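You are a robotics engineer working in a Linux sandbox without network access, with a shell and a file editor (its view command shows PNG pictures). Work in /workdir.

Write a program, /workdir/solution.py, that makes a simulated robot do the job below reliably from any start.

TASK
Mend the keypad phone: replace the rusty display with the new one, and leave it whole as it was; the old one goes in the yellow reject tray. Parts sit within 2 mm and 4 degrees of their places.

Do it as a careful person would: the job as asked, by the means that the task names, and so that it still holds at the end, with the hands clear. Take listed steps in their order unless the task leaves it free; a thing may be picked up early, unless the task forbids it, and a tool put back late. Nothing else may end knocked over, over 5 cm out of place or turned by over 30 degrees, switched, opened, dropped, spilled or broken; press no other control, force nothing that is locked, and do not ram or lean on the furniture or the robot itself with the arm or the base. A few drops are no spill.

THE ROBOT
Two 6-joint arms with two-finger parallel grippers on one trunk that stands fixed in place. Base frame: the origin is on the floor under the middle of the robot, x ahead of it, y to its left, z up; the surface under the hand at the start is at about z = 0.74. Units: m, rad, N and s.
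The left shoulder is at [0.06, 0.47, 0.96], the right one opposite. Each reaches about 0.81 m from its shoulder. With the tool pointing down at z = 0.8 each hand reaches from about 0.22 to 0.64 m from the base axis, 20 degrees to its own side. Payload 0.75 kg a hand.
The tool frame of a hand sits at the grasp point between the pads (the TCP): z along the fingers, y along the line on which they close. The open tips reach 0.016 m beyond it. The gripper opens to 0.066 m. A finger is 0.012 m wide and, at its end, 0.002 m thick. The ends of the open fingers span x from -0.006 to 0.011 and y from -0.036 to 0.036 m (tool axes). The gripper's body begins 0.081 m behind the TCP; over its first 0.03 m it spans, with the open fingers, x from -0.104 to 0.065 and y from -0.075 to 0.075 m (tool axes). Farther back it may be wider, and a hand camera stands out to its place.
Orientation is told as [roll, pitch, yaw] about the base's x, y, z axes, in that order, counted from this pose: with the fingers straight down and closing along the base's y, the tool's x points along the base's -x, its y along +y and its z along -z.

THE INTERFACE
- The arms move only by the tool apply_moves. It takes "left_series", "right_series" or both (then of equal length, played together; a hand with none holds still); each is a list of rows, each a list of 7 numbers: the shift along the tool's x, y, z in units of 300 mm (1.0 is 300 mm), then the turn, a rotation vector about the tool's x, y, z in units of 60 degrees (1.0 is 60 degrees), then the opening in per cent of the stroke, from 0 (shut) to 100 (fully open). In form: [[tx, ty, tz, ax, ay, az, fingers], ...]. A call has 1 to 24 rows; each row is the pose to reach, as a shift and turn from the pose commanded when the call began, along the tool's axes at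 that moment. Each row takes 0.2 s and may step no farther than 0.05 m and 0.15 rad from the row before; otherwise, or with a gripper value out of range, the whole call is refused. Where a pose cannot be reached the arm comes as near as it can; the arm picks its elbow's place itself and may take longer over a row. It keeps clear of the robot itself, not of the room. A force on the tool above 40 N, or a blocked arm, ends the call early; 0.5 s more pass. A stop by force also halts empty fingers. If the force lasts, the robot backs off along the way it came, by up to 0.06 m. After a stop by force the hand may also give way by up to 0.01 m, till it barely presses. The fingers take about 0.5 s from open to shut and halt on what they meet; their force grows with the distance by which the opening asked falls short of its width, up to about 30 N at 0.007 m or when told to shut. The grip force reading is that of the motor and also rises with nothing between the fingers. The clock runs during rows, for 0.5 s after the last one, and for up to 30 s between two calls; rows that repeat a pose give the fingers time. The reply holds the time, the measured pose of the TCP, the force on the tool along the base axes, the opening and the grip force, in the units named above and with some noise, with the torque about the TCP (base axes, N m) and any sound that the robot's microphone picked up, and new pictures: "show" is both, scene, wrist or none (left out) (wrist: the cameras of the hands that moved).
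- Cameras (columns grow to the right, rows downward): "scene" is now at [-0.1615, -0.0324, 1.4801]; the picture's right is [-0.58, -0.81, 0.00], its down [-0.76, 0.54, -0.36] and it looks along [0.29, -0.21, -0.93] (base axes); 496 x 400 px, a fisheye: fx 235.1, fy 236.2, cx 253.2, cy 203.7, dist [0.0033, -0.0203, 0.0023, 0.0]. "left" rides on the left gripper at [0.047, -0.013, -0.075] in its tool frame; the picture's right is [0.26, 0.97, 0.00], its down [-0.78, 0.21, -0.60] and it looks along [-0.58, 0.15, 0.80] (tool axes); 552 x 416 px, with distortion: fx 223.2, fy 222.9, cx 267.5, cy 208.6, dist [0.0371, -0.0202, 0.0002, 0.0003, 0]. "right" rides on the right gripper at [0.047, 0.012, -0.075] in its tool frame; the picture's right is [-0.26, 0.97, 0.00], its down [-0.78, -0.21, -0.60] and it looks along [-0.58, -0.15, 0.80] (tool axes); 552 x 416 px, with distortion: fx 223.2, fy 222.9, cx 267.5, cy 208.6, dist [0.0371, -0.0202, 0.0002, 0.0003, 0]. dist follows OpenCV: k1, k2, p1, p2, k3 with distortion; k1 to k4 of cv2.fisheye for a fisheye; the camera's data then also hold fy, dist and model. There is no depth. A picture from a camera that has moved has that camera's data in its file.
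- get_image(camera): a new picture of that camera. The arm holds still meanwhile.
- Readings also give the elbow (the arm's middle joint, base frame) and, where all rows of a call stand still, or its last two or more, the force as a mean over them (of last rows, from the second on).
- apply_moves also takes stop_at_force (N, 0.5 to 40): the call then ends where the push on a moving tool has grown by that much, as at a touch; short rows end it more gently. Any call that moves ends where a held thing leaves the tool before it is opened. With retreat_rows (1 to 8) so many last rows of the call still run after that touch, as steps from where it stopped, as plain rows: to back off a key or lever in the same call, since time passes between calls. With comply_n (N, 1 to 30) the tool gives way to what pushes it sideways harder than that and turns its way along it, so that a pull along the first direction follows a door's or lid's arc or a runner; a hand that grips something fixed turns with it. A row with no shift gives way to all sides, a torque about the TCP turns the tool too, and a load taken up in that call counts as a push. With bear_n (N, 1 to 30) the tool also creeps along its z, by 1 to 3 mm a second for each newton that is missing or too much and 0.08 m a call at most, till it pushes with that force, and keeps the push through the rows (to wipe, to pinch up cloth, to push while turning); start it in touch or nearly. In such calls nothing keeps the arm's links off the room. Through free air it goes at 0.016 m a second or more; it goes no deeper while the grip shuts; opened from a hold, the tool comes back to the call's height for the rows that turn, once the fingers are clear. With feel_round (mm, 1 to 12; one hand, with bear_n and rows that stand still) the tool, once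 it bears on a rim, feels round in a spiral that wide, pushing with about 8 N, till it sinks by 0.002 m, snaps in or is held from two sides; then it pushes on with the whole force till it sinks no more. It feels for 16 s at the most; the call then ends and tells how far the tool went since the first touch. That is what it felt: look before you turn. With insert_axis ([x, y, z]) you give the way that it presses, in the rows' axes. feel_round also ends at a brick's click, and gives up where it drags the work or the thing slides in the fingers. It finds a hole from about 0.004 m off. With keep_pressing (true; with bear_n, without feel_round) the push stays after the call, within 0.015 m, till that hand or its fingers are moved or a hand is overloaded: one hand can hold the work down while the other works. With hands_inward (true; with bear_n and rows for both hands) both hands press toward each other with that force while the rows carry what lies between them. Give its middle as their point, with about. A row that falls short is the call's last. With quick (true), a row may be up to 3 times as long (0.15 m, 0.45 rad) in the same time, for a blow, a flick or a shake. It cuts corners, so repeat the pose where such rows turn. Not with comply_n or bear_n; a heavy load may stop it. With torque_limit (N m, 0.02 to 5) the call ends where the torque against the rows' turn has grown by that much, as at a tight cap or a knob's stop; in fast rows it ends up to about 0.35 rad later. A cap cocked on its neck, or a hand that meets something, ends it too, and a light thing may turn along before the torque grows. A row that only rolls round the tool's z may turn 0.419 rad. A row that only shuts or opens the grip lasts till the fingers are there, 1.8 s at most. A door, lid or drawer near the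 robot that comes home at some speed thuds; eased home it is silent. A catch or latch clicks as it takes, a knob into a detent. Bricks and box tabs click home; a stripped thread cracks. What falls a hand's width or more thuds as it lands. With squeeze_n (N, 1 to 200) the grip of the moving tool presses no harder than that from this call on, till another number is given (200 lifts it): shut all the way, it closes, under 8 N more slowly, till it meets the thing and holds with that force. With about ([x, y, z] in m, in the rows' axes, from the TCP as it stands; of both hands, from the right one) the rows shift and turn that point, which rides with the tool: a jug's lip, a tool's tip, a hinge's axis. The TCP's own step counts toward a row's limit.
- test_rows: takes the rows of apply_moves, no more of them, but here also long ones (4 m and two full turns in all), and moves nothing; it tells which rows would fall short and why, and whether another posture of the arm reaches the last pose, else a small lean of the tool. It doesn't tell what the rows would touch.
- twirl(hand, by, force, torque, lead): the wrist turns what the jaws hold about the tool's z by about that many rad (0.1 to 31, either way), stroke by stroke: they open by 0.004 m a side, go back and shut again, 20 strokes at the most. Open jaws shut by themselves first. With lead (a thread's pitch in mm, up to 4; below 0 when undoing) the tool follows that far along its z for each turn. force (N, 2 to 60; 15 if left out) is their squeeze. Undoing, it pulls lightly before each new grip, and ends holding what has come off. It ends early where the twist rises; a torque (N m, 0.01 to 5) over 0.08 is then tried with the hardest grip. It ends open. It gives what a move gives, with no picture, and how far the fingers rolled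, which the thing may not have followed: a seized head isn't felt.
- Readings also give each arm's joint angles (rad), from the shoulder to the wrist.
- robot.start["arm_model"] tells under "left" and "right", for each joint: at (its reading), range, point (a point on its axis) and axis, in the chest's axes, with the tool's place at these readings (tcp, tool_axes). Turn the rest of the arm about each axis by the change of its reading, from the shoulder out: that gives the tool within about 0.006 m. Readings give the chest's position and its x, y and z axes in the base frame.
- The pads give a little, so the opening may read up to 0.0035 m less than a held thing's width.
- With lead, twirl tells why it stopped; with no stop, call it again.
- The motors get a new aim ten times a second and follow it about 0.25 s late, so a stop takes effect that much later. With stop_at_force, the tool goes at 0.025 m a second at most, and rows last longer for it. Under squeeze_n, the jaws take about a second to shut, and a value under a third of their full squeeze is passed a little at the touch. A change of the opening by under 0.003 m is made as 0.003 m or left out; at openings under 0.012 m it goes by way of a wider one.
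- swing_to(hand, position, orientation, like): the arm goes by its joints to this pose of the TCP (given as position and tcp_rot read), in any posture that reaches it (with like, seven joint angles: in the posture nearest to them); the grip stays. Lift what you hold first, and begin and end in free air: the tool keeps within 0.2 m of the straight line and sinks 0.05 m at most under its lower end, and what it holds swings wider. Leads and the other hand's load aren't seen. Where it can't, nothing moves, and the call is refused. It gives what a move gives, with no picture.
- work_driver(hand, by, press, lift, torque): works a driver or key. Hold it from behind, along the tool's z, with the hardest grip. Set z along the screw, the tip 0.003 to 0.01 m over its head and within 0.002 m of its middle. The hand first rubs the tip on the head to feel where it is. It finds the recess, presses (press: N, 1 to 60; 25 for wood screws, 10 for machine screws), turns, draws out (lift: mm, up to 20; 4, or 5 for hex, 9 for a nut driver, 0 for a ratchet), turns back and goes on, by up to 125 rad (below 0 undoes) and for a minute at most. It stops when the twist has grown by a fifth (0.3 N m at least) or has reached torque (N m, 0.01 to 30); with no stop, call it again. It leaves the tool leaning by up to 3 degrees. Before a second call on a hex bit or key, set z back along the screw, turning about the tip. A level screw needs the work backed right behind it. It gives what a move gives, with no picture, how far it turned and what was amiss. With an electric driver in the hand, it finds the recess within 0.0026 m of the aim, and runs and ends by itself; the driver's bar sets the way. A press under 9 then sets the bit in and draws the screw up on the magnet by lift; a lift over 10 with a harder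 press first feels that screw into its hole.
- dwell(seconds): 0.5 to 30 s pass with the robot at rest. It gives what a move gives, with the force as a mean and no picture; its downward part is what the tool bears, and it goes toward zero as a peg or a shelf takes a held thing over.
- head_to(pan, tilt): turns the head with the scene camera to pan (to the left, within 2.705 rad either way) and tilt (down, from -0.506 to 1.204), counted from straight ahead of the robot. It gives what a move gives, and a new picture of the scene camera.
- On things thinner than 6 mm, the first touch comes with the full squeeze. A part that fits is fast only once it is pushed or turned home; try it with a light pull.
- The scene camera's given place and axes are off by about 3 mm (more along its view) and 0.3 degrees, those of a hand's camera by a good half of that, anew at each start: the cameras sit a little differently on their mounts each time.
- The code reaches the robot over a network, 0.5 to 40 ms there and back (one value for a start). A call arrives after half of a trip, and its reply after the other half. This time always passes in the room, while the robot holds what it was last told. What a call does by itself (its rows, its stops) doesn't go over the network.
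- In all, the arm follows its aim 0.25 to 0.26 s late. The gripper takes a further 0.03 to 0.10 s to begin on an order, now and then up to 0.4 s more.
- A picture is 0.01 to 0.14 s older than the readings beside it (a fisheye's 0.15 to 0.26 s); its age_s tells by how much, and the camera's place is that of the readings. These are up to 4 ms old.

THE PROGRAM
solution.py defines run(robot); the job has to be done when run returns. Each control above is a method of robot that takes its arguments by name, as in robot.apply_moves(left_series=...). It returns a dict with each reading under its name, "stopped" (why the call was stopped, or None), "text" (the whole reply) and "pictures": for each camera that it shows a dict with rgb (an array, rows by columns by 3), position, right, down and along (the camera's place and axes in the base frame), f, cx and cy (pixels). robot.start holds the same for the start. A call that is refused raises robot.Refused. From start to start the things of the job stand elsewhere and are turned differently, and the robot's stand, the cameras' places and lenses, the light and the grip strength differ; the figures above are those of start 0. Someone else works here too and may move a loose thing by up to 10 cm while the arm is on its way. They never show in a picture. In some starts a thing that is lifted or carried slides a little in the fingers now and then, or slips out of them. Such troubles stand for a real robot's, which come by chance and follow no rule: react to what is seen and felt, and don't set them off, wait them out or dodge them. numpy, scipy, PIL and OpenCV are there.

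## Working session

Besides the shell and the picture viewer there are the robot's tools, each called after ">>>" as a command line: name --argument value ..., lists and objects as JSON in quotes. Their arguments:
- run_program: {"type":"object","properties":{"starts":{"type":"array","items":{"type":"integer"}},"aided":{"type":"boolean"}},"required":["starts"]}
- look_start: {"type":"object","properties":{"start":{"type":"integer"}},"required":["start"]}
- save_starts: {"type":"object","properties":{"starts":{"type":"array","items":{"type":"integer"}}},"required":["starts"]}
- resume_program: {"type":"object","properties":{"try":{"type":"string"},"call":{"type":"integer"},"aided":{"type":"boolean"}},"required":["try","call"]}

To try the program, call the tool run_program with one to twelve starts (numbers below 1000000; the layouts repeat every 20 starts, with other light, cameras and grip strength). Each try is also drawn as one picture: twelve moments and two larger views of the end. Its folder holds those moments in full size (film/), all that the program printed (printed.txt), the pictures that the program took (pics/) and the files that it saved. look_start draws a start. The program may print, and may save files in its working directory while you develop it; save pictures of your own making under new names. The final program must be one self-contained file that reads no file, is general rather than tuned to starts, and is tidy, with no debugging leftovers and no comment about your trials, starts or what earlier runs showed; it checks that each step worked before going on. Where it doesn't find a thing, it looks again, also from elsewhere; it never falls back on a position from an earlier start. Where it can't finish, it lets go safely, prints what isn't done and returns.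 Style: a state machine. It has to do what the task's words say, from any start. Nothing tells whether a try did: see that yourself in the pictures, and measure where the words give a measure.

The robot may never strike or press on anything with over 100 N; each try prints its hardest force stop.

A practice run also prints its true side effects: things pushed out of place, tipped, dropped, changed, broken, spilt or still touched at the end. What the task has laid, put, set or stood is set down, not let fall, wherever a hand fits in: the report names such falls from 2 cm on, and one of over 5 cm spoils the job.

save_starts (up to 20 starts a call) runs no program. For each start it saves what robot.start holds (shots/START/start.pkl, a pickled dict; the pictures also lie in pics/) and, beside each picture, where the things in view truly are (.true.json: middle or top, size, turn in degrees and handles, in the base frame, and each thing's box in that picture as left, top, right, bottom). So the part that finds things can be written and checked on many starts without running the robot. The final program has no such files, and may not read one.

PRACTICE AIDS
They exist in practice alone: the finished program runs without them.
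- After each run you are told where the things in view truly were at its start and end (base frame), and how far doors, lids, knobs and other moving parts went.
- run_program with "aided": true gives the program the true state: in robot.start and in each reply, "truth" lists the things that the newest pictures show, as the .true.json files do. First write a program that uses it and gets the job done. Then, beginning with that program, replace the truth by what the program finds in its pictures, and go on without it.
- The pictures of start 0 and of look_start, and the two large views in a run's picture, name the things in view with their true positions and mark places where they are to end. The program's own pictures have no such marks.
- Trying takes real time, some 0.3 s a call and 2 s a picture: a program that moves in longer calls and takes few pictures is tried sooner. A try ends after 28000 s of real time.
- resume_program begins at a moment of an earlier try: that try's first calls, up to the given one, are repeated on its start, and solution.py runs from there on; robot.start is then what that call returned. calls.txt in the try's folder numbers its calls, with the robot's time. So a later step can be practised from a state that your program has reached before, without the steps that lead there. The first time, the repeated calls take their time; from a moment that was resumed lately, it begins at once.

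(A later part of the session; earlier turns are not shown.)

```bash
cd /workdir; head -c 29000 src/f_mender.py
```

```text
# ---------------------------------------------------------------- the job

TRAVEL = TABLE + 85             # the empty fingers clear everything at this height
LEANS = sorted(np.arange(-0.3, 0.46, 0.05), key=lambda lean: abs(lean - 0.01))
EASY_LEAN = 0.22                # a part is rather handed on than gripped with more lean
MEETING = frame(350, 0, 890)    # where one hand takes a part from the other
MAP, MAP_SIZE, MAP_CELL = frame(350, 0, TABLE), 60, 4
TRIES = 12                      # grasps and troubles that one move may take


class Mender:
    """The state machine. Each state is a method that returns the next state."""

    def __init__(self, robot):
        self.robot, self.sounds = robot, []
        self.arms = [Arm(robot, side, self.sounds) for side in ("right", "left")]
        self.jig, self.rails, self.tray = (
            Thing("jig", JIG), Thing("rails", RAILS), Thing("reject tray", TRAY))
        self.stack = [
            Part("cover", (COVER, COVER_OVER), (116, 50, 15.5), seat=(0, 29.7), hold=(-18, 5),
                 play=11, guide=12, slot=(0, -81), snaps=True),
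            Part("battery", (BATTERY, BATTERY_OVER), (53, 34, 5), seat=(-16.05, 37.7),
                 hold=(0, 1.8), play=8, slot=(0, -21)),
            Part("chassis", (CHASSIS, CHASSIS_OVER), (112, 46, 5), seat=(0, 32.7),
                 hold=(-12, 1.5), play=9, guide=5, slot=(0, 35), snaps=True),
            Part("board", (BOARD, BOARD_OVER), (108, 42, 3), seat=(0, 33), hold=(6, -1.8),
                 play=6, slot=(-6, 95))]
        old, new = Display("rusty display", True), Display("new display", False)
        self.parts = [*self.stack, old, new]
        self.moves = [*((part, self.rails) for part in self.stack), (old, self.tray),
                      *((part, self.jig) for part in [new, *self.stack[::-1]])]
        self.inside = {*self.stack, old}
        self.arm = None         # the arm that is out over the table
        self.span = STROKE      # how wide the part is between its fingers
        self.grip = None        # the held part's pose in the hand
        self.origin = None      # the pose in which the held part lay
        self.goal = None        # the pose in which the held part is to end
        self.ground = None      # what it is to lie in or on; None for the table
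        self.room = None        # map of the free table, as the head's camera last showed it
        self.tries = 0          # spent on the present move
        self.attempt = LEVEL    # the hand's pose in the part's frame for the last grasp or push
        self.shift = None       # of that push
        self.failures = []      # attempts that did not get the present move done

    @property
    def part(self):
        return self.moves[0][0]

    @property
    def place(self):
        return self.moves[0][1]

    def run(self):
        state = self.survey
        while state:
            try:
                state = state()
            except (Trouble, self.robot.Refused) as trouble:
                print(f"{self.part.name} to {self.place.name}: {trouble}")
                self.tries += 1
                state = self.recover if self.tries <= TRIES + 2 else self.finish

    # -- states

    def survey(self):
        """Finds the phone."""
        for arm in self.arms:
            arm.find_fingers()
            self.park(arm)
        cover = self.stack[0]
        self.find(cover)
        self.jig.pose = cover.pose @ inv(cover.seat)
        self.find(self.jig)
        for part in self.inside:
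            part.pose = self.jig.pose @ part.seat
        return self.look

    def look(self):
        """Sees where the part is, and so what is left to do with it."""
        part, place = self.part, self.place
        if place.lost:
            self.find(place)
        self.find(part)
        if norm((part.pose - place.pose)[:2, 3]) < 60:
            self.watch(place, radius=110)
        arrived = self.arrived()
        if arrived and (place is not self.jig or not part.snaps or self.snapped()):
            return self.advance
        self.tries += 1
        if self.tries > TRIES:
            return self.finish
        if arrived:
            return self.press
        self.origin = flat(part.pose, part.pose[2, 3])
        return self.pick if self.handy() else self.salvage

    def advance(self):
        part, place = self.moves.pop(0)
        if place is self.jig:
            self.inside.add(part)
        self.tries, self.failures = 0, []
        return self.look if self.moves else self.finish

    def pick(self):
        """Takes the part up by its usual grasp."""
        part, self.attempt = self.part, self.part.grasp(0)
        grasp = self.plan()
        self.seize(grasp)
        if self.arm.side == "left":
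            self.arm.level(part.pose, part.pose[2, 3])
        self.lift()
        if self.ground is not self.jig:
            return self.lay
        return self.insert if part.bite(inv(self.grip)) > 1 else self.put_aside

    def salvage(self):
        """Looks round a part that lies badly, and chooses how to get at it."""
        if self.rails.lost:
            self.find(self.rails)
            self.find(self.part)
        part, view = self.part, self.arm.view()
        for thing in (self.jig, self.rails, self.tray, *self.parts):
            if thing is not part and thing not in self.inside and not thing.lost \
                    and norm((thing.pose - part.pose)[:2, 3]) < 60 + thing.extent:
                self.follow(view, thing, 60)
        if self.handy():
            return self.pick
        ways = [(cost, self.rescue, grasp, None) for cost, grasp in self.free_grasps(part.pose)]
        if min([np.inf] + [way[0] + self.dislike(way[2]) for way in ways]) > 4:
            ways += [(cost, self.nudge, start, shift) for cost, start, shift in self.free_pushes()]
        if not self.wrong_side_up() and slope(part.pose) < 0.3:
            ways.append((12, self.pick, part.grasp(0), None))
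        if not ways:
            raise Trouble("there is no room to grip or push it")
        _, state, self.attempt, self.shift = min(ways, key=lambda way: way[0] + self.dislike(way[2]))
        return state

    def rescue(self):
        """Takes the part up by a makeshift grasp."""
        self.seize(self.attempt)
        self.lift()
        return self.turn_over if self.wrong_side_up() else self.put_aside

    def nudge(self):
        """Pushes the part with the shut fingers to where there is more room."""
        arm, part, length = self.arm, self.part, norm(self.shift)
        arm.set_opening(0)
        self.travel(frame(z=45) @ part.pose @ self.attempt)
        part.track(arm.view(), [])
        self.touch_down(part.pose @ self.attempt, 1)
        arm.push(0)
        start, way = frame(z=0.4) @ arm.pose, self.shift / length
        for done in np.linspace(0, length, int(length / 8) + 2)[1:]:
            arm.move(frame(*done * way) @ start, pace=4)
            start = frame(z=0.8 * (arm.force[2] > 4)) @ start
            if norm((frame(*done * way) @ start - arm.pose)[:2, 3]) > 7:
                break
        arm.move(frame(*-4 * way) @ arm.pose, frame(z=50) @ arm.pose, pace=6)
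        part.pose = frame(*max(done - 12, 0) * way) @ part.pose
        self.failures.append(self.attempt)
        return self.look

    def turn_over(self):
        """Hands an overturned part to the other hand, which so gets it upright."""
        giver, part, grip = self.arm, self.part, self.grip
        taker = self.arms[giver is self.arms[0]]
        square = frame(yaw=quarters(heading(grip)))
        held = MEETING @ frame(roll=-giver.sign * np.pi / 2)
        giver.move(frame(z=MEETING[2, 3] - giver.pose[2, 3]) @ giver.pose, giver.waiting,
                   held @ square @ inv(grip))
        facing = held @ frame(z=part.size[2], roll=np.pi)
        beside = -10 * np.sign((square @ inv(grip))[0, 3])
        self.arm, self.grip = taker, None
        part.roll_over()
        try:
            taker.set_opening(STROKE)
            taker.move(taker.waiting, facing @ part.stance)
            floors = [(part.body, facing @ frame(z=z), LEVEL) for z in (-15, 0, 15)]
            if not part.search(taker.view(), facing, [], attitudes=[floors]):
                raise Trouble("the other hand's camera does not show it")
            yaw = quarters(heading(inv(part.pose) @ facing))
            self.seize(part.grasp(0, beside, part.hold[1], yaw=yaw))
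        except Trouble:
            self.arm, self.grip = giver, grip
            part.roll_over()
            raise
        finally:
            idle = taker if self.arm is giver else giver
            idle.set_opening(STROKE)
            idle.move(idle.pose @ frame(z=70), idle.waiting)
            self.park(idle)
            self.arm.move(self.arm.waiting)
        return self.put_aside

    def put_aside(self):
        """Chooses where to lay a part that is not held well enough for the phone."""
        part, goals = self.part, self.goals()
        ways = [(self.tray, goal) for goal in goals if self.place is self.tray]
        if part.slot is not None and not self.rails.lost:
            ways.append((self.rails, self.rails.pose @ part.slot))
        spots = ((None, spot) for spot in self.bare_spots() if self.transfer(spot, goals))
        for self.ground, self.goal in chain(ways, spots, [(None, self.origin)]):
            if self.brings(self.arm, inv(self.grip), self.goal):
                return self.lay
        raise Trouble("there is no free place to lay it")

    def lay(self):
        """Sets the held part down on the rails, in the tray or on the table."""
        self.carry(self.goal)
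        if self.ground:
            spot = inv(self.ground.pose) @ self.goal
            self.watch(self.ground, radius=110)
            self.goal = flat(self.ground.pose @ spot, self.goal[2, 3])
        self.touch_down(self.goal @ inv(self.grip))
        self.release()
        return self.look

    def insert(self):
        """Lowers the held part into its seat, watching it and the jig."""
        self.carry(self.jig.pose @ self.part.seat)
        for _ in range(4):
            self.hover(self.part.guide + 4)
            if self.glide():
                self.release()
                return self.look
            self.lift()
        raise Trouble("it does not sink into its seat")

    def press(self):
        """Pushes the seated part home with the shut fingertips."""
        arm, part = self.arm, self.part
        lean = next((lean for lean in LEANS if arm.reaches(part.pose @ part.grasp(lean, 12, 0))), 0)
        arm.set_opening(0)
        for x in (0, -35, 12):
            spot = frame(x, 0, part.size[2], pitch=-lean)
            self.travel(frame(z=20) @ part.pose @ spot)
            self.watch(part)
            self.touch_down(part.pose @ spot)
            for force in (10, 14, 18, 22, 26):
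                if not self.snapped():
                    arm.push(-force)
            arm.move(frame(z=20) @ arm.pose, pace=6)
            if self.snapped():
                return self.look
        return self.pick

    def recover(self):
        """Gets the hand clear; a part that it still holds is first put down."""
        self.failures.append(self.attempt)
        if self.grip is not None and self.holds():
            self.lift()
            self.arm.swing(self.arm.pose)
            return self.put_aside
        if self.arm:
            self.release()
            self.arm.swing(self.arm.pose)
        if self.tries > TRIES:
            return self.finish
        return self.survey if self.jig.sighting is None else self.look

    def finish(self):
        """Lets go, takes the hands away and tells what is left."""
        try:
            if self.grip is not None:
                height = (self.arm.pose @ self.grip)[2, 3]
                self.touch_down(frame(z=min(self.part.clear - height, 0)) @ self.arm.pose, 65)
                self.release()
            for arm in self.arms:
                self.park(arm)
        except (Trouble, self.robot.Refused) as trouble:
            print(f"the hands are not clear: {trouble}")
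        for part, place in self.moves:
            print(f"not done: {part.name} to {place.name}")

    # -- judging and planning

    def holds(self):
        return abs(self.arm.width - self.span + 1.1) < 2.5

    def snapped(self):
        return self.sounds[-1:] == ["snap"]

    def arrived(self):
        part, place = self.part, self.place
        if place is self.tray:
            where = inv(place.pose) @ part.pose
            return np.all(np.abs(where[:3, 3]) < (26, 36, 10)) and slope(where) < 0.2
        if part.overturned:
            return False
        aside, above = part.misfit(self.goals()[0])
        if place is self.rails:
            return aside < 11 and above < 6
        return aside < 1.5 and above < 1.8 + 1.5 * part.snaps

    def wrong_side_up(self):
        return self.part.overturned and self.place is not self.tray

    def handy(self):
        """Whether the part lies so that its usual grasp is worth a try."""
        part, grasp = self.part, self.part.grasp(0)
        points = apply(grasp, hand_points(part.span(grasp) + part.play))
        points[:, 2] = np.maximum(points[:, 2], 1)
        return not self.wrong_side_up() and slope(part.pose) < 0.15 and self.dislike(grasp) < 3 \
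            and self.gaps(apply(part.pose, points), part.pose).min() > -2.5

    def dislike(self, attempt):
        """What it costs that attempts like this one have failed."""
        return sum(2 * np.exp(-norm(offset(other, attempt) / np.repeat([20, 0.5], 3)) ** 2)
                   for other in self.failures)

    def gaps(self, points, pose):
        """How far these points are over all that is round the part, were it in this pose."""
        floor = min(apply(pose, self.part.corners)[:, 2].min(), TABLE + 2)
        solids = [(thing.body.solids, thing.pose)
                  for thing in (self.jig, self.rails, self.tray) if not thing.lost]
        solids += self.part_solids(but=self.part)
        return np.min([points[..., 2] - floor, *(relief(*solid, points) for solid in solids)], 0)

    def goals(self):
        """The poses in which the part may end."""
        if self.place is self.tray:
            return [flat(self.tray.pose, TABLE + 4) @ frame(yaw=yaw)
                    for yaw in sorted(np.arange(-1.6, 1.7, 0.4), key=abs)]
        return [self.place.pose @ (self.part.seat if self.place is self.jig else self.part.slot)]

    def brings(self, arm, grasp, pose):
        """Whether the arm reaches the part with this grasp, lying in this pose and lifted over it."""
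        return all(arm.reaches(flat(pose, z) @ grasp) for z in (pose[2, 3], self.part.clear))

    def transfer(self, source, goals, most=1.0):
        """An arm, a grasp and a goal with which the part gets there in one go, or None."""
        for lean, arm in product([lean for lean in LEANS if abs(lean) < most], self.arms):
            grasp = self.part.grasp(lean)
            if self.brings(arm, grasp, source):
                for goal in goals:
                    if self.brings(arm, grasp, goal):
                        return arm, grasp, goal
        return None

    def plan(self):
        """Chooses arm, goal and grasp; where no arm reaches both ends, the goal is on the table."""
        part, goals = self.part, self.goals()
        for most in (EASY_LEAN, 1.0):
            self.ground, way = self.place, self.transfer(part.pose, goals, most)
            if way is None:
                self.overview()
                spots = [spot for spot in self.bare_spots() if self.transfer(spot, goals, most)]
                self.ground, way = None, self.transfer(part.pose, spots, most)
            if way:
                break
        else:
            raise Trouble("no arm reaches")
        arm, grasp, self.goal = way
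        if arm is not self.arm and not self.inspect(arm, part, part.pose):
            raise Trouble("the other hand's camera does not show it")
        return grasp

    def bare_spots(self):
        """Poses in which the part would lie on free table, the roomiest and straightest first."""
        length, width, _ = self.part.size
        spots = np.array(list(product(range(-100, 120, 12), range(-156, 157, 12),
                                      np.arange(-5, 7) * np.pi / 6)))
        run = (length - width) / 2 * np.c_[np.cos(spots[:, 2]), np.sin(spots[:, 2])]
        cells = np.rint([(spots[:, :2] + end * run) / MAP_CELL for end in (-1, 0, 1)]).astype(int)
        room = self.room[cells[..., 0] + MAP_SIZE, cells[..., 1] + MAP_SIZE].min(axis=0) - width / 2
        order = np.argsort(6 * np.abs(spots[:, 2]) - np.minimum(room, 35))
        return [MAP @ frame(x, y, yaw=yaw) for x, y, yaw in spots[order[room[order] > 12]][:600]]

    def free_grasps(self, pose):
        """Costs and makeshift grasps with room for the fingers, were the part in this pose."""
        part, found = self.part, []
        for grasp in part.makeshifts(pose):
            hand, span, bite = pose @ grasp, part.span(grasp), part.bite(grasp)
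            if slope(hand) > 0.6 or not self.arm.reaches(hand):
                continue
            rises = np.arange(0, bite - 0.7, 0.6)[:, None, None] * way_in(grasp)
            points = apply(grasp, np.r_[hand_points(span), hand_points(span + part.play + 1)])
            for rise in rises[self.gaps(apply(pose, points + rises), pose).min(axis=1) > 0][:1, 0]:
                cost = 7 / min(bite - norm(rise), 4) ** 2 + 2 * slope(hand) + 2 * slope(grasp)
                cost += 0.3 * abs(heading(hand)) + norm(grasp[:2, 3]) / 30
                found.append((cost, frame(*rise) @ grasp))
        return found

    def free_pushes(self):
        """Costs, first poses and shifts of the shut fingers for pushing the part."""
        part, found, fingertips = self.part, [], hand_points(0)
        under = apply(part.pose, np.array(list(product(*[np.linspace(-0.45, 0.45, 7)] * 2, (0,)))) * part.size)
        standing, snug = slope(part.pose) > 1.1, min(self.gaps(under, part.pose).min(), 0)
        for (way, edges), length in product(part.edges_to_push(), range(20, 121, 20)):
            end, track = frame(*length * way) @ part.pose, np.linspace(0, 1, 12)[:, None, None] * way
            if end[0, 3] < TABLE_EDGE + 25 or apply(end, part.corners)[:, 0].max() > self.jig.pose[0, 3] + 118 \
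                    or self.gaps(under + length * track, end).min() < snug - 1.5:
                continue
            if standing and abs(way @ part.pose[:3, 2]) > 0.7:
                gain = 3 + abs(length - 40) / 10 + (way @ part.pose[:3, 2] > 0) - part.overturned
            else:
                gain = min([14] + [cost for cost, _ in self.free_grasps(end)])
            for (aside, edge), roll, lean in product(enumerate(edges), (0, -0.3, 0.3), (0, 0.25, 0.45)):
                for depth in (7, 5, 3.5, 2.5, 1.5, 0.7):
                    start = frame(*(edge - 12 * way - (0, 0, depth)), roll, -lean)
                    gaps = self.gaps(apply(start, fingertips) + (length + 12) * track, part.pose)
                    if gaps.min() > 0 and all(self.arm.reaches(frame(*s * way) @ start) for s in (0, length + 12)):
                        start = frame(z=-2.5 if gaps[0].min() < 2 else 0) @ start
                        cost = gain + 1 + length / 60 + 2 / depth + (aside > 0) + 2 * slope(start)
                        found.append((cost, inv(part.pose) @ start, (length + 12) * way))
                        break
        return found

    # -- looking

    def overview(self):
        """The head camera's view, with the arms out of the way."""
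        if self.arm:
            self.park(self.arm)
        picture = self.robot.get_image(camera="scene")["pictures"]["scene"]
        view = View(picture, camera_pose(picture))
        rgb = cv2.GaussianBlur(np.log(view.laid_on(MAP, MAP_SIZE, MAP_CELL)[0] + 20), (0, 0), 1)
        plain = norm(np.gradient(rgb, axis=(0, 1)), axis=(0, 3)) < 0.04
        self.room = MAP_CELL * cv2.distanceTransform(plain.astype(np.uint8), cv2.DIST_L2, 5)
        return view

    def guesses(self, thing):
        """Where to look: where it last was, round there, where the head's camera hints, anywhere."""
        if thing.pose is not None:
            last = thing.pose
            yield last, FOUND
            yield from self.scan(thing, *last[:2, 3])
        view, tried = self.without_others(self.overview(), thing), []
        for _, pose in thing.hints(view, thing.attitudes(frame(400, -100))[0], 420, 4, 4):
            if len(tried) < 5 and all(norm((pose - other)[:2, 3]) > 40 for other in tried):
                tried.append(pose)
                yield pose, SURE
        for x, y in product((380, 520), (-60, 120, -240, 280, -420)):
            yield from self.scan(thing, x, y)

    def scan(self, thing, x, y):
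        """Searches a wide stretch of the table from high up."""
        stances = [frame(x - back, y, TABLE + 150, pitch=-back / 400) for back in (40, 80, 120)]
        for stance, arm in product(stances, self.nearest(stances[0])):
            if arm.reaches(stance):
                view = self.without_others(self.view_from(arm, stance), thing)
                if thing.search(view, frame(x, y, TABLE), self.blockers(thing), 140):
                    yield thing.pose, SURE
                return

    def nearest(self, pose):
        """The arms, the one that is best placed for this pose first."""
        return sorted(self.arms, key=lambda arm: arm.distance(pose) - 100 * (arm is self.arm))

    def view_from(self, arm, stance):
        self.take_over(arm)
        self.travel(stance)
        if arm.opening < 40:
            arm.set_opening(STROKE)
        return arm.view()

    def without_others(self, view, thing):
        """The view with the parts hidden that are known to lie elsewhere."""
        for part in self.parts:
            if part is not thing and not part.lost and part not in self.inside:
                view.hide(apply(part.pose, part.body.edges[:, POINT]))
        return view

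    def find(self, thing):
        for guess, needed in self.guesses(thing):
            if any(self.inspect(arm, thing, guess) and thing.score > needed for arm in self.nearest(guess)):
                return
        raise Trouble(f"the {thing.name} is not to be seen")

    def inspect(self, arm, thing, guess):
        """Looks at a place from above; tells whether the thing is there."""
        for _ in range(3):
            level = flat(guess, guess[2, 3])
            stances = (level @ frame(yaw=yaw) @ frame(pitch=-lean) @ thing.stance
                       for yaw in (0, np.pi) for lean in LEANS)
            stance = next(filter(arm.reaches, stances), None)
            if stance is None:
                return False
            if not thing.search(self.view_from(arm, stance), guess, self.blockers(thing)):
                return False
            moved, guess = offset(level, flat(thing.pose, level[2, 3])), thing.pose
            if norm(moved[:2]) < 20 and abs(moved[5]) < 0.3:
                break
        if thing is self.jig:
            thing.pose = arm.level(thing.pose, TABLE)
        if not arm.squared and thing.score > SURE:
            start, before = arm.pose, thing.pose
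            arm.move(frame(y=45 * arm.sign) @ start)
            if not self.follow(arm.view(), thing, 30):
                return False
            thing.pose = arm.square((arm.pose - start)[:3, 3], before, thing.pose)
        return True

    def part_solids(self, but=None):
        """The solids and poses of the parts whose places are known."""
        return [(part.body.solids, self.jig.pose @ part.seat if part in self.inside else part.pose)
                for part in self.parts
                if part is not but and (part in self.inside or part.pose is not None)]

    def blockers(self, thing):
        """What may hide the jig, the rails or the tray: the parts, with a margin."""
        if isinstance(thing, Part):
            return []
        return [(solids + (-2, 2, -2, 2, 0, 0), pose) for solids, pose in self.part_solids()]

    def follow(self, view, thing, radius):
        blockers = self.blockers(thing)
        return thing.track(view, blockers) or thing.search(view, thing.pose, blockers, radius)

    def watch(self, thing, radius=30):
        """Takes a picture and brings the thing's pose up to date, and that of a held part."""
        view, part = self.arm.view(), self.part
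        if self.grip is not None:
            part.pose = self.arm.pose @ self.grip
            if not part.track(view, []) and thing is self.jig:
                raise Trouble("it has shifted in the fingers")
            self.grip = inv(self.arm.pose) @ part.pose
            if thing is part:
                return
        if not self.follow(view, thing, radius):
            raise Trouble(f"the {thing.name} is not where it was")

    # -- moving

    def park(self, arm):
        if arm is self.arm:
            arm.move(frame(z=max(TRAVEL + 30 - arm.pose[2, 3], 0)) @ arm.pose)
            self.arm = None
        arm.swing(frame(300, 400 * arm.sign, 960))

    def take_over(self, arm):
        if self.arm is not arm:
            if self.arm:
                self.park(self.arm)
            self.arm = arm

    def travel(self, goal):
        """Moves the hand to a pose by a way that clears everything."""
        arm = self.arm
        if norm((goal - arm.pose)[:2, 3]) > 40:
            for pose in (arm.pose, goal):
                if pose[2, 3] < TRAVEL - 10:
                    arm.move(frame(z=TRAVEL - pose[2, 3]) @ pose)
        arm.move(goal)

    def seize(self, grasp):
        """Leads the fingers round the part by sight and shuts them on it."""
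        arm, part = self.arm, self.part
        self.span, body, part.handled = part.span(grasp), part.body, True
        arm.set_opening(self.span + part.play)
        self.travel(part.pose @ frame(*30 * way_in(grasp)) @ grasp)
        for height in (part.size[2] - grasp[2, 3] + self.span / 2 * abs(grasp[2, 1]) + 7, 3.5):
            self.watch(part)
            if part.body is not body or norm(offset(arm.pose, part.pose @ grasp)[3:]) > 0.3:
                raise Trouble("it lies otherwise than it seemed")
            arm.move(part.pose @ frame(*height * way_in(grasp)) @ grasp, pace=5)
        for leeway in np.linspace(1.2, 3, 12):
            self.watch(part)
            miss = offset(part.pose @ grasp, arm.pose)
            if norm(miss[:3] / [1.5, 0.8, 0.5]) < leeway or arm.force[2] > 5:
                break
            arm.steer(part.pose @ grasp)
        reached = grasp @ frame(miss[0], 0, miss[2], pitch=miss[4])
        if part.bite(reached) < 0.4:
            raise Trouble("the fingers do not get round it")
        arm.set_opening(0)
        if not self.holds():
            raise Trouble("the fingers did not close on it")
        self.grip = inv(reached)
        self.watch(part)
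        self.inside.discard(part)
        self.sounds.clear()

    def lift(self):
        """Draws the held part up out of whatever holds it, and out from under the phone."""
        arm, start = self.arm, self.arm.pose
        _, y, z = (inv(self.jig.pose) @ start @ self.grip)[:3, 3]
        away = frame(*self.jig.pose[:3, 1] * np.sign(y) * (12 if abs(y) < 70 and z < 22 else 0))
        arm.move(frame(z=5) @ start, pace=2)
        for force in (5, 8, 12, 16, 22):
            if arm.pose[2, 3] > start[2, 3] + 1.5:
                break
            arm.push(force)
        else:
            raise Trouble("it does not come off")
        arm.move(away @ arm.pose, away @ frame(z=self.part.guide + 8) @ start, pace=3)

    def carry(self, goal):
        """Brings the held part over a goal, low but clear of everything."""
        for pose in (self.arm.pose @ self.grip, goal):
            self.arm.move(flat(pose, self.part.clear) @ inv(self.grip), pace=15)

    def touch_down(self, pose, depth=14):
        """Lowers the hand to about this pose, till it bears on something."""
        arm = self.arm
        arm.move(frame(z=9) @ pose, pace=6)
        for height in np.arange(7, -depth, -1.5):
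            arm.steer(frame(z=height) @ pose)
            if arm.force[2] > 4 or arm.pose[2, 3] > pose[2, 3] + height + 2.5:
                break

    def seat_miss(self):
        """Looks, and tells how far the held part is off its seat."""
        self.watch(self.jig)
        return offset(self.jig.pose @ self.part.seat, self.part.pose)

    def over_seat(self, height):
        return self.jig.pose @ self.part.seat @ frame(z=height) @ inv(self.grip)

    def hover(self, height):
        """Brings the held part square over its seat."""
        self.seat_miss()
        for _ in range(6):
            self.arm.move(self.over_seat(height + 6), self.over_seat(height), pace=3.5)
            miss = self.seat_miss() - [0, 0, height, 0, 0, 0]
            if np.all(np.abs(miss) < [1.2, 1.2, 1.5, 0.015, 0.015, 0.005]):
                break

    d
```

```bash
cd /workdir; tail -c 1300 src/f_mender.py; cat dev/hook.py dev/drop.py dev/sm.py dev/build.py dev/replay.py dev/lg.py; cat solution.py; ls; ls tries | tail -30
```

```text
seat(height), pace=3.5)
            miss = self.seat_miss() - [0, 0, height, 0, 0, 0]
            if np.all(np.abs(miss) < [1.2, 1.2, 1.5, 0.015, 0.015, 0.005]):
                break

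    def glide(self):
        """Steers the held part down while it is square; tells whether it sank onto its seat."""
        arm, part = self.arm, self.part
        miss, seated = self.seat_miss(), 1.0 + 1.5 * part.snaps
        height = miss[2]
        for _ in range(40):
            square = norm(miss[:2]) < 0.6 or miss[2] < seated
            height = min(height, miss[2] + 0.5) - 1.3 if square else miss[2] - 0.3
            arm.steer(self.over_seat(height))
            miss = self.seat_miss()
            if arm.force[2] > 5 or height < min(miss[2] - 3, 0):
                break
        if miss[2] > seated + 2:
            return False
        arm.push(-4)
        miss = self.seat_miss()
        return norm(miss[:2]) < 1.1 and miss[2] < seated

    def release(self):
        """Opens the fingers and takes them up and away."""
        arm, part = self.arm, self.part
        if self.grip is not None:
            part.pose, self.grip = arm.pose @ self.grip, None
        arm.set_opening(self.span + part.play)
        arm.move(frame(z=25) @ arm.pose, pace=6)


def run(robot):
    Mender(robot).run()
"""wraps the built program with logging"""
from dv import *
import time,os,traceback
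LOG=[]; MOT=[]; REC=[]; S={}
def log(*a): LOG.append(' '.join(str(x) for x in a))
def truth(name):
    key={'cover':'battery cover','battery':'blue battery','chassis':'inner chassis','board':'phone board','jig':'front shell','reject tray':'yellow reject tray'}.get(name,name)
    for t in S.get('truth') or []:
        if t['name']==key or (name=='board' and 'circuit' in t['name']): return f" T{np.round(1000*np.array(t['centre'][:2])).astype(int)} z{t['foot_top_z'][0]*1000:.0f} y{t['yaw']+90:.0f} t{t['tilt']}"
    return ''
class Rob:
    def __init__(s,r): s.r=r; s.start=r.start; s.Refused=r.Refused; s.n=0; s.pics=0
    def __getattr__(s,k):
        def f(**kw):
            s.n+=1; s.pics+=k=='get_image'; rep=getattr(s.r,k)(**kw)
            if rep.get('truth') is not None and k=='get_image': S['truth']=rep['truth']
            for l in rep.get('text','').split('\n'):
                if l.startswith('heard'): log('   ##',l)
            if rep.get('stopped'): log('   ## STOP',rep['stopped'][:150])
            return rep
        return f
def wrap(cls,name,after=None,before=None):
    f=getattr(cls,name)
    def g(self,*a,**k):
        if before: before(self,*a,**k)
        r=f(self,*a,**k)
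        if after: after(self,r,*a,**k)
        return r
    g.__name__=name; setattr(cls,name,g)
def took(t,ok,view,fits):
    if not fits: log(f"    #{S['r'].n} {t.name} NO 0/0 n0{truth(t.name)}"); fits=[Fit(t.body,t.pose if t.pose is not None else LEVEL,t.cov,0,0,0)]; return REC.append(dict(n=S['r'].n,k=S['r'].pics,name=t.name,ok=False,body=Shape(*t.body),pose=fits[0].pose,cov=t.cov,score=0,cam=view.pose,pic={k:v for k,v in view.picture.items() if k!='rgb'},blockers=[],hand=S['m'].arm.pose,width=S['m'].arm.width,side=S['m'].arm.side,state=S.get('state'),held=False,truth=S.get('truth')))
    b=next(f for f in fits if f.pose is t.pose) if ok else min(fits,key=lambda f:f.count*(.6-f.score)-1e3*(f.count>24)); m=S['m']
    log(f"    #{S['r'].n} {t.name}{'^' if isinstance(t,Part) and b.body is t.faces[1] else ''} {'ok' if ok else 'NO'} {b.score:.2f}/{b.count}/{b.firm:.1f} n{len(fits)} {fp(b.pose)}{truth(t.name)}")
    REC.append(dict(n=S['r'].n,k=S['r'].pics,name=t.name,ok=ok,body=Shape(*b.body),pose=b.pose,cov=b.cov,score=b.score,cam=view.pose,pic={k:v for k,v in view.picture.items() if k!='rgb'},blockers=m.blockers(t),hand=m.arm.pose,width=m.arm.width,side=m.arm.side,state=S.get('state'),held=m.grip is not None,truth=S.get('truth')))
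wrap(Thing,'take',took)
def st(n):
    def f(m,*a): S['state']=n; log(f"#{S['r'].n} == {n}",*( (m.part.name,'>',m.place.name) if m.moves else ()))
    return f
for n in ('survey','look','pick','lay','insert','press','recover','finish','salvage','rescue','nudge','turn_over','put_aside'):
    if hasattr(Mender,n): wrap(Mender,n,before=st(n))
for n in ('hover','glide','lift','release','feel','touch_down'):
    if hasattr(Mender,n): wrap(Mender,n,before=lambda m,*a,n=n: log('  --',n))
wrap(Mender,'seat_miss',lambda m,r: log('  miss',f6(r)))
wrap(Arm,'view',lambda a,v: S.update(view=v))
def seen(a,o):
    m=S['m']
    if o==0 and S['state']=='pick' and m.part in m.inside:
        ft=S['view'].fit(JIG,m.part.pose@inv(m.part.seat),spread(2,.02),m.blockers(m.jig)); log('  seen',m.part.name,'pick',f6(offset(ft.pose@m.part.seat,m.part.pose)),f'{ft.score:.2f}')
wrap(Arm,'set_opening',before=seen)
wrap(Mender,'arrived',lambda m,r: m.place is m.jig and norm((m.part.pose-m.jig.pose)[:2,3])<60 and log('  seen',m.part.name,'look',f6(offset(m.jig.pose@m.part.seat,m.part.pose)),np.array(m.part.misfit(m.jig.pose@m.part.seat)),r))
wrap(Arm,'send',lambda a,r,q,**k: MOT.append((a.side,np.array(q),a.joints.copy(),a.force,sys._getframe(2).f_code.co_name)))
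wrap(Mender,'plan',lambda m,r: log('  plan',m.arm.side,f'{slope(r):.2f}','relay' if m.ground is None else '',fp(m.goal)))
def moved(n):
    return lambda a,r,*g,**k: log(f'  {n}',f6(error(g[-1],a.pose)),'f',a.force)
wrap(Arm,'move',moved('move')); wrap(Arm,'steer',moved('steer'))
wrap(Arm,'push',lambda a,r,x,**k: x and log('  push',f'[{x}]',fp(a.pose),'f',a.force))
wrap(Arm,'set_opening',lambda a,r,o: log(f'  open {o} -> {a.width:.1f}',fp(a.pose),'f',a.force))
wrap(Arm,'square',lambda a,r,run,b,s: log('  square',a.side,fp(s),'->',fp(r),'trim',(a.trim*1000).round(0)))
wrap(Arm,'level',lambda a,r,p,h: log('  level',a.side,f6(error(p,r)),'trim',(a.trim*1000).round(0)))
def go(robot,prepare=None):
    S['r']=r=Rob(robot); t=time.time()
    try:
        S['m']=m=Mender(r)
        M.print=lambda *a: (log('PRINT',*a),print(*a))
        if prepare: prepare(m)
        m.run()
    except Exception: log(traceback.format_exc()); print(traceback.format_exc()[-700:])
    finally:
        open('log.txt','w').write('\n'.join(LOG)+'\n'); pickle.dump(MOT,open('mot.pkl','wb')); pickle.dump(REC,open('rec.pkl','wb'))
wrap(Mender,'free_grasps',lambda m,r,p: p is m.part.pose and log('  grasps',len(r),*[f'{c:.1f} b{m.part.bite(g):.1f} '+fp(g) for c,g in sorted(r,key=lambda e:e[0])[:2]]))
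wrap(Mender,'free_pushes',lambda m,r: log('  pushes',len(r),*[f'{c:.1f} {fp(g)} {s.round()}' for c,g,s in sorted(r,key=lambda e:e[0])[:2]]))
wrap(Mender,'put_aside',lambda m,r: log('  aside',m.ground and m.ground.name,fp(m.goal)))
"""practice only: lets the carried part fall at random places, to exercise the recovery"""
from hook import *
def prepare(m,seed=0,chance=1.0,only=None):
    rng=np.random.default_rng(seed+int(1e4*abs(sum(m.robot.start['left_position']))+1e4*abs(m.robot.start['right_tcp_rot'][0])))
    carry=m.carry; done=set()
    def carry2(goal):
        key=m.moves[0]; a=flat(m.arm.pose@m.grip,m.part.clear); b=flat(goal,m.part.clear); J=m.jig.pose[:2,3]
        da,db=norm(a[:2,3]-J),norm(b[:2,3]-J)
        if key not in done and min(da,db)<30:
            done.add(key)
            if rng.random()<chance and (not only or m.part.name in only):
                e=error(a,b); ss=np.linspace(0,1,400); d=np.abs(a[1,3]+ss*e[1]-J[1])
                want=rng.uniform(0,90) if rng.random()<.8 else rng.uniform(0,d.max())
                s=ss[np.argmin(np.abs(d-want))]
                p=frame(*(a[:3,3]+s*e[:3]),yaw=heading(a)+s*e[5])
                m.arm.move(a@inv(m.grip),pace=15); m.arm.move(p@inv(m.grip),pace=15)
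                m.arm.set_opening(m.span+m.part.play)
                log('DROP',m.part.name,f'{(m.arm.pose@m.grip)[1,3]-J[1]:.0f}')
                m.arm.width=0
                raise Trouble('let fall')
        carry(goal)
    m.carry=carry2
"""one-line-per-start summary of a run"""
import sys,glob,re
for d in sorted([d for r in sys.argv[1:] for d in glob.glob(f'/workdir/runs/{int(r):03d}_*')],key=lambda d:(d.split('/')[-1][:3],int(d.split('start')[1]))):
    L=open(d+'/log.txt').read().split('\n'); out=[]; last=None; drop=None
    for l in L:
        s=l.strip()
        if '== ' in l:
            w=s.split(); k=w[2]
            if w[3:]!=last and w[3:]: out.append(' '+w[3][:3]+':'); last=w[3:]
            if k in('lay','insert','press','pick','rescue','nudge','turn_over'): out.append({'lay':'L','insert':'I','press':'P','pick':'','rescue':'S','nudge':'N','turn_over':'T'}[k])
            elif k=='finish': out.append(f' END{w[0]} ')
            if k=='recover' and out[-1][-1]=='>': out.append(w[0])
        elif s.startswith('DROP'): drop=' '.join(s.split()[1:-1]); out.append(f'[d{s.split()[-1]}')
        elif drop and re.match(r'#\d+ '+drop,s):
            t=re.search(r' t(\d+)$',s); z=re.search(r' z(\d+)',s); out.append(f" t{t.group(1) if t else '?'} z{int(z.group(1))-740 if z else '?'}{'^' if '^' in s else ''}{' NO' if ' NO ' in s else ''}]"); drop=None
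        elif s=='-- glide': out.append('g')
        elif s.startswith('## heard') and 'thud' in s: out.append('(thud)')
        elif s.startswith('PRINT') and 'let fall' not in s:
            m=s.split(': ',1)[1]; out.append('!' if s.startswith('PRINT not done') else '<SLIP>' if 'left the tool' in m else '<FORCE>' if 'force on' in m else '<'+m.replace('the ','')[:34]+'>')
        elif s.startswith('Traceback'): out.append(' TRACEBACK')
    print(d.split('/')[-1].replace('start',''),''.join(out))
import glob
def source(): return ''.join(open(f).read() for f in sorted(glob.glob('/workdir/src/[a-z]_*.py')))
def module():
    import types,sys
    open('/tmp/main.py','w').write(source())
    m=types.ModuleType('main'); m.__file__='/tmp/main.py'; sys.modules['main']=m; exec(compile(source(),'/tmp/main.py','exec'),m.__dict__); return m
"""rebuilds the planner's state at a recorded moment"""
from hook import *
import ov
def state(run,n,name):
    R=[e for e in ov.recs(run) if e['n']<=n and e['ok']]; m=Mender(Fake(int(run.split('_')[1])%20)); S['m']=m; S['r']=Rob(m.robot); m.arm=m.arms[R[-1]['side']=='left']
    for t in (m.jig,m.rails,m.tray,*m.parts):
        for e in R:
            if e['name']==t.name:
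                t.pose,t.score,t.cov=e['pose'],e['score'],e['cov']; t.sighting=inv(e['cam'])@e['pose']
                if isinstance(t,Part): t.body=t.faces[len(e['body'].edges)!=len(t.faces[0].edges)]
    part=[p for p in m.parts if p.name==name][0]
    part.handled=True; m.moves=m.moves[[p for p,_ in m.moves].index(part):]
    m.inside={p for p in m.parts[:5] if p is not part and (p.pose is None or norm((p.pose-m.jig.pose)[:2,3])<30)}
    return m
if __name__=='__main__':
    for a in sys.argv[1:]:
        run,n,name=a.split(':'); m=state(run,int(n),name); t=time.time(); LOG.clear()
        e=[e for e in ov.recs(run) if e['n']<=int(n) and e['name']==name][-1]; m.part.search(ov.viewof(run,e),e['pose'],[])
        print(a,'^'*m.part.overturned,f'{m.part.score:.2f}',f6(offset(m.jig.pose,m.part.pose)),'handy',m.handy()); LOG.clear(); m.free_grasps(m.part.pose); m.free_pushes(); print('\n'.join(LOG),f'{time.time()-t:.1f}s')
"""lg.py run_start from to : log lines between call numbers"""
import sys,glob,re
a=sys.argv[1].split('_'); L=open(glob.glob(f'/workdir/runs/{int(a[0]):03d}_start{a[1]}')[0]+'/log.txt').read().split('\n'); lo,hi=int(sys.argv[2]),int(sys.argv[3]); n=0
skip=sys.argv[4] if len(sys.argv)>4 else None
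for l in L:
    m=re.match(r'\s*#(\d+)',l)
    if m: n=int(m.group(1))
    if lo<=n<=hi and l.strip() and not(skip and re.search(skip,l)): print(re.sub(' +',' ',l.strip())[:150].replace('.00',''))
import sys; sys.path.insert(0,'/workdir/dev')
import hook,drop
def run(robot): hook.go(robot,lambda m: drop.prepare(m,seed=1,only=('board','rusty display','new display')))
dev
lay.py
pics
runs
shots
solution.py
src
start0
tile.pyls: cannot access 'tries': No such file or directory
```

```bash
cd /workdir; python3 dev/sm.py 31; python3 dev/lg.py 31_14 200 330 'move|steer|miss|open' | head -90
```

```text
031_9  cov:L bat:L cha:L boa:L[d-56 t14 z0]NSL rus:L[d33 t165 z0^]SL new:LI[d14 t0 z33]Ig boa:I[d-76 t30 z0]NN<fingers do not get round it>#459N<fingers do not get round it>#505NS<fingers do not get round it>#542 END#549 !!!!
031_12  cov:L bat:L cha:L boa:L[d-54 t14 z0]NSL rus:L[d49 t180 z0^]L new:LI[d38 t9 z0]Ig boa:I[d-23 t167 z-1^]NST<there is no free place to lay it>#509<there is no free place to lay it>#512<there is no free place to lay it>#515<there is no free place to lay it>#518<there is no free place to lay it>#521<there is no free place to lay it>#524<there is no free place to lay it>#527<there is no free place to lay it>#530<there is no free place to lay it>#533<there is no free place to lay it>#536<there is no free place to lay it> END#539 !!!!
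031_14  cov:L bat:L cha:L boa:L[d-29 t15 z0]NSL rus:<fingers did not close on it>#237L[d28 t169 z0^]SLSLSLSLSLSLSLSL END#562 !!!!!!
031_17  cov:L bat:L cha:L boa:L[d-23 t178 z6^]STLL rus:L[d22 t9 z0]L new:<left arm does not reach that far>#342<left arm does not reach that far>#354SLSLSLSLSLSLSLSL END#583 !!!!!
031_18  cov:L bat:L cha:L boa:L[d-12 t10 z33]S<fingers do not get round it>#147S<fingers do not get round it>#163SL rus:L[d56 t11 z0]SLL new:I[d17 t10 z29]SLIg boa:I[d-48 t12 z0]NSLIgggg<it does not sink into its seat>#681LSLSLSLSLSLSL END#894 !!!!
031_19  cov:L bat:L cha:L<SLIP>#105 boa:L[d-54 t12 z0]NSL rus:L[d74 t0 z0]L new:L<fingers do not get round it>#364I[d10 t0 z30]SLSLSLSLSLSLSL END#616 !!!!!
#205 == look board > rails
#208 board ok 1/214/1.0 n6 [349.08 -208.44 755.30 | 1 -5 11] T[ 349 -216] z755 y0 t0
#208 == look rusty display > reject tray
#213 reject tray ok 0.90/93/0.6 n2 [308.50 89.29 736.17 | 31 108 49] T[305 80] z740 y3 t0
#215 reject tray ok 0.95/84/0.8 n1 [306.65 88.95 735.63 | 30 110 52] T[305 80] z740 y3 t0
square left [306.65 88.95 735.63 | 30 110 52] -> [308.28 89.92 735.63 | 28 110 92] trim [-0. -0. 0. -0. -0. 40.]
#219 rusty display ok 0.97/187/0.9 n6 [403.84 -103.81 767.73 | 8 2 12] T[ 406 -110] z769 y0 t0
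#219 == pick rusty display > reject tray
plan right 0.15 [308.28 89.92 744 | 0 0 894]
#222 rusty display ok 0.97/187/0.9 n1 [403.80 -103.79 768.06 | 3 2 11] T[ 406 -110] z769 y0 t0
#224 rusty display ok 0.97/187/0.9 n1 [403.47 -103.73 767.85 | 2 4 12] T[ 406 -110] z769 y0 t0
#226 rusty display ok 0.97/187/0.9 n1 [403.38 -103.23 767.63 | 2 4 12] T[ 406 -110] z769 y0 t0
#228 rusty display ok 0.97/187/0.9 n1 [403.36 -103.44 767.69 | 2 4 11] T[ 406 -110] z769 y0 t0
#230 rusty display ok 0.97/187/0.9 n1 [403.39 -103.45 767.72 | 2 5 11] T[ 406 -110] z769 y0 t0
#232 rusty display ok 0.97/187/0.9 n1 [403.27 -103.54 767.80 | 2 4 11] T[ 406 -110] z769 y0 t0
#234 rusty display ok 0.97/187/0.9 n1 [403.39 -103.47 767.90 | 3 4 11] T[ 406 -110] z769 y0 t0
#236 rusty display ok 0.97/186/0.9 n1 [403.31 -103.46 767.85 | 3 4 11] T[ 406 -110] z769 y0 t0
seen rusty display pick [-0.22 0.03 0.37 | 3 5 0] 0.96
PRINT rusty display to reject tray: the fingers did not close on it
#237 == recover rusty display > reject tray
-- release
#240 == look rusty display > reject tray
#242 rusty display ok 0.97/187/0.9 n10 [403.73 -104.51 767.67 | 5 3 11] T[ 406 -110] z769 y0 t0
#242 == pick rusty display > reject tray
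plan right 0.15 [308.28 89.92 744 | 0 0 894]
#245 rusty display ok 0.97/187/0.9 n1 [404.04 -103.89 768.04 | 2 2 11] T[ 406 -110] z769 y0 t0
#247 rusty display ok 0.97/187/0.9 n1 [403.37 -103.80 767.66 | 1 3 11] T[ 406 -110] z769 y0 t0
#249 rusty display ok 0.97/187/0.9 n1 [403.40 -103.69 767.70 | 2 4 11] T[ 406 -110] z769 y0 t0
#251 rusty display ok 0.97/186/0.9 n1 [403.45 -103.67 767.80 | 3 4 11] T[ 406 -110] z769 y0 t0
seen rusty display pick [-0.03 -0.20 0.22 | 2 5 0] 0.96
#253 rusty display ok 0.96/148/0.9 n1 [403.03 -103.27 767.95 | 6 6 11] T[ 406 -110] z769 y0 t0
-- lift
#255 == lay rusty display > reject tray
DROP rusty display 28
PRINT rusty display to reject tray: let fall
#258 == recover rusty display > reject tray
-- release
#261 == look rusty display > reject tray
#263 rusty display^ ok 0.97/74/0.8 n4 [381.11 -48.07 741.16 | -66 269 2927] T[384 -54] z740 y167 t169
#263 rusty display^ ok 0.97/74/0.8 n10 [381.11 -48.07 741.16 | -66 269 2927] T[384 -54] z740 y167 t169
#265 rusty display^ ok 0.99/76/0.8 n9 [380.90 -47.88 741.33 | -173 -31 -201] T[384 -54] z740 y167 t169
#265 rusty display^ ok 0.99/76/0.8 n12 [380.90 -47.88 741.33 | -173 -31 -201] T[384 -54] z740 y167 t169
#265 == salvage rusty display > reject tray
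#266 jig ok 0.94/280/0.8 n1 [381.79 -104.28 738.82 | -5 -1 12] T[ 385 -110] z766 y0 t0
grasps 21 1.5 b4.2 [0 9 -0.30 | 0 0 1571] 1.8 b3.0 [-0 -9 0.90 | 0 0 1571]
#266 == rescue rusty display > reject tray
#269 rusty display^ ok 0.86/76/0.7 n1 [378.72 -50.59 741.85 | -193 -30 -207] T[384 -54] z740 y167 t169
#271 rusty display^ ok 0.83/76/0.6 n1 [378.71 -50.47 741.60 | -195 -30 -207] T[384 -54] z740 y167 t169
#273 rusty display^ ok 0.83/76/0.7 n1 [378.67 -50.22 741.81 | -195 -31 -207] T[384 -54] z740 y167 t169
#275 rusty display^ ok 0.82/74/0.7 n1 [378.49 -50.09 741.84 | -194 -32 -207] T[384 -54] z740 y167 t169
#277 rusty display^ ok 0.85/61/0.7 n6 [377.11 -49.65 742.42 | -212 -20 -198] T[382 -53] z741 y169 t168
-- lift
#279 == put_aside rusty display > reject tray
aside None [394 -12 740 | 0 0 0]
#279 == lay rusty display > reject tray
-- touch_down
-- release
#293 == look rusty display > reject tray
#295 rusty display^ ok 0.88/76/0.6 n7 [395.91 -9.95 737.77 | 3 -4 24] T[400 -15] z740 y181 t180
#295 rusty display^ ok 0.88/76/0.6 n7 [395.91 -9.95 737.77 | 3 -4 24] T[400 -15] z740 y181 t180
#295 == salvage rusty display > reject tray
#296 jig ok 0.87/222/0.8 n1 [381.49 -106.24 737.94 | -6 -2 10] T[ 385 -110] z766 y0 t0
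grasps 24 0.9 b3.6 [-9 0 0.30 | 0 0 0] 0.9 b3.6 [9 0 0.30 | 0 0 0]
#296 == rescue rusty display > reject tray
#299 rusty display^ ok 0.86/76/0.7 n1 [395.66 -10.78 737.23 | 6 -1 26] T[400 -15] z740 y181 t180
#301 rusty display^ ok 0.86/76/0.7 n1 [395.58 -10.61 737.68 | 7 -1 26] T[400 -15] z740 y181 t180
#303 rusty display^ ok 0.92/76/0.8 n1 [395.39 -10.74 737.51 | 7 -1 25] T[400 -15] z740 y181 t180
#305 rusty display^ ok 0.93/72/0.8 n1 [395.39 -10.87 737.72 | 6 -0 25] T[400 -15] z740 y181 t180
#307 rusty display^ ok 0.93/72/0.8 n1 [395.43 -10.87 737.78 | 6 -0 26] T[400 -15] z740 y181 t180
#309 rusty display^ ok 0.95/74/0.8 n1 [395.34 -10.89 737.83 | 6 0 25] T[400 -15] z740 y181 t180
#311 rusty display^ ok 0.95/74/0.8 n1 [395.32 -10.86 737.82 | 6 1 25] T[400 -15] z740 y181 t180
#313 rusty display^ ok 0.96/74/0.8 n1 [395.30 -10.85 737.84 | 6 1 25] T[400 -15] z740 y181 t180
#315 rusty display^ ok 0.92/74/0.8 n1 [395.32 -10.81 737.83 | 6 1 25] T[400 -15] z740 y181 t180
#317 rusty display^ ok 0.95/74/0.8 n1 [395.35 -10.86 737.86 | 5 1 25] T[400 -15] z740 y181 t180
#319 rusty display^ ok 0.96/74/0.8 n1 [395.36 -10.87 737.87 | 5 1 24] T[400 -15] z740 y181 t180
#321 rusty display^ ok 1/58/0.8 n1 [397.05 -10.70 740.87 | 4 1 26] T[402 -15] z743 y181 t180
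-- lift
#323 == put_aside rusty display > reject tray
aside None [394 -12 740 | 0 0 0]
#323 == lay rusty display > reject tray
-- touch_down
-- release
```

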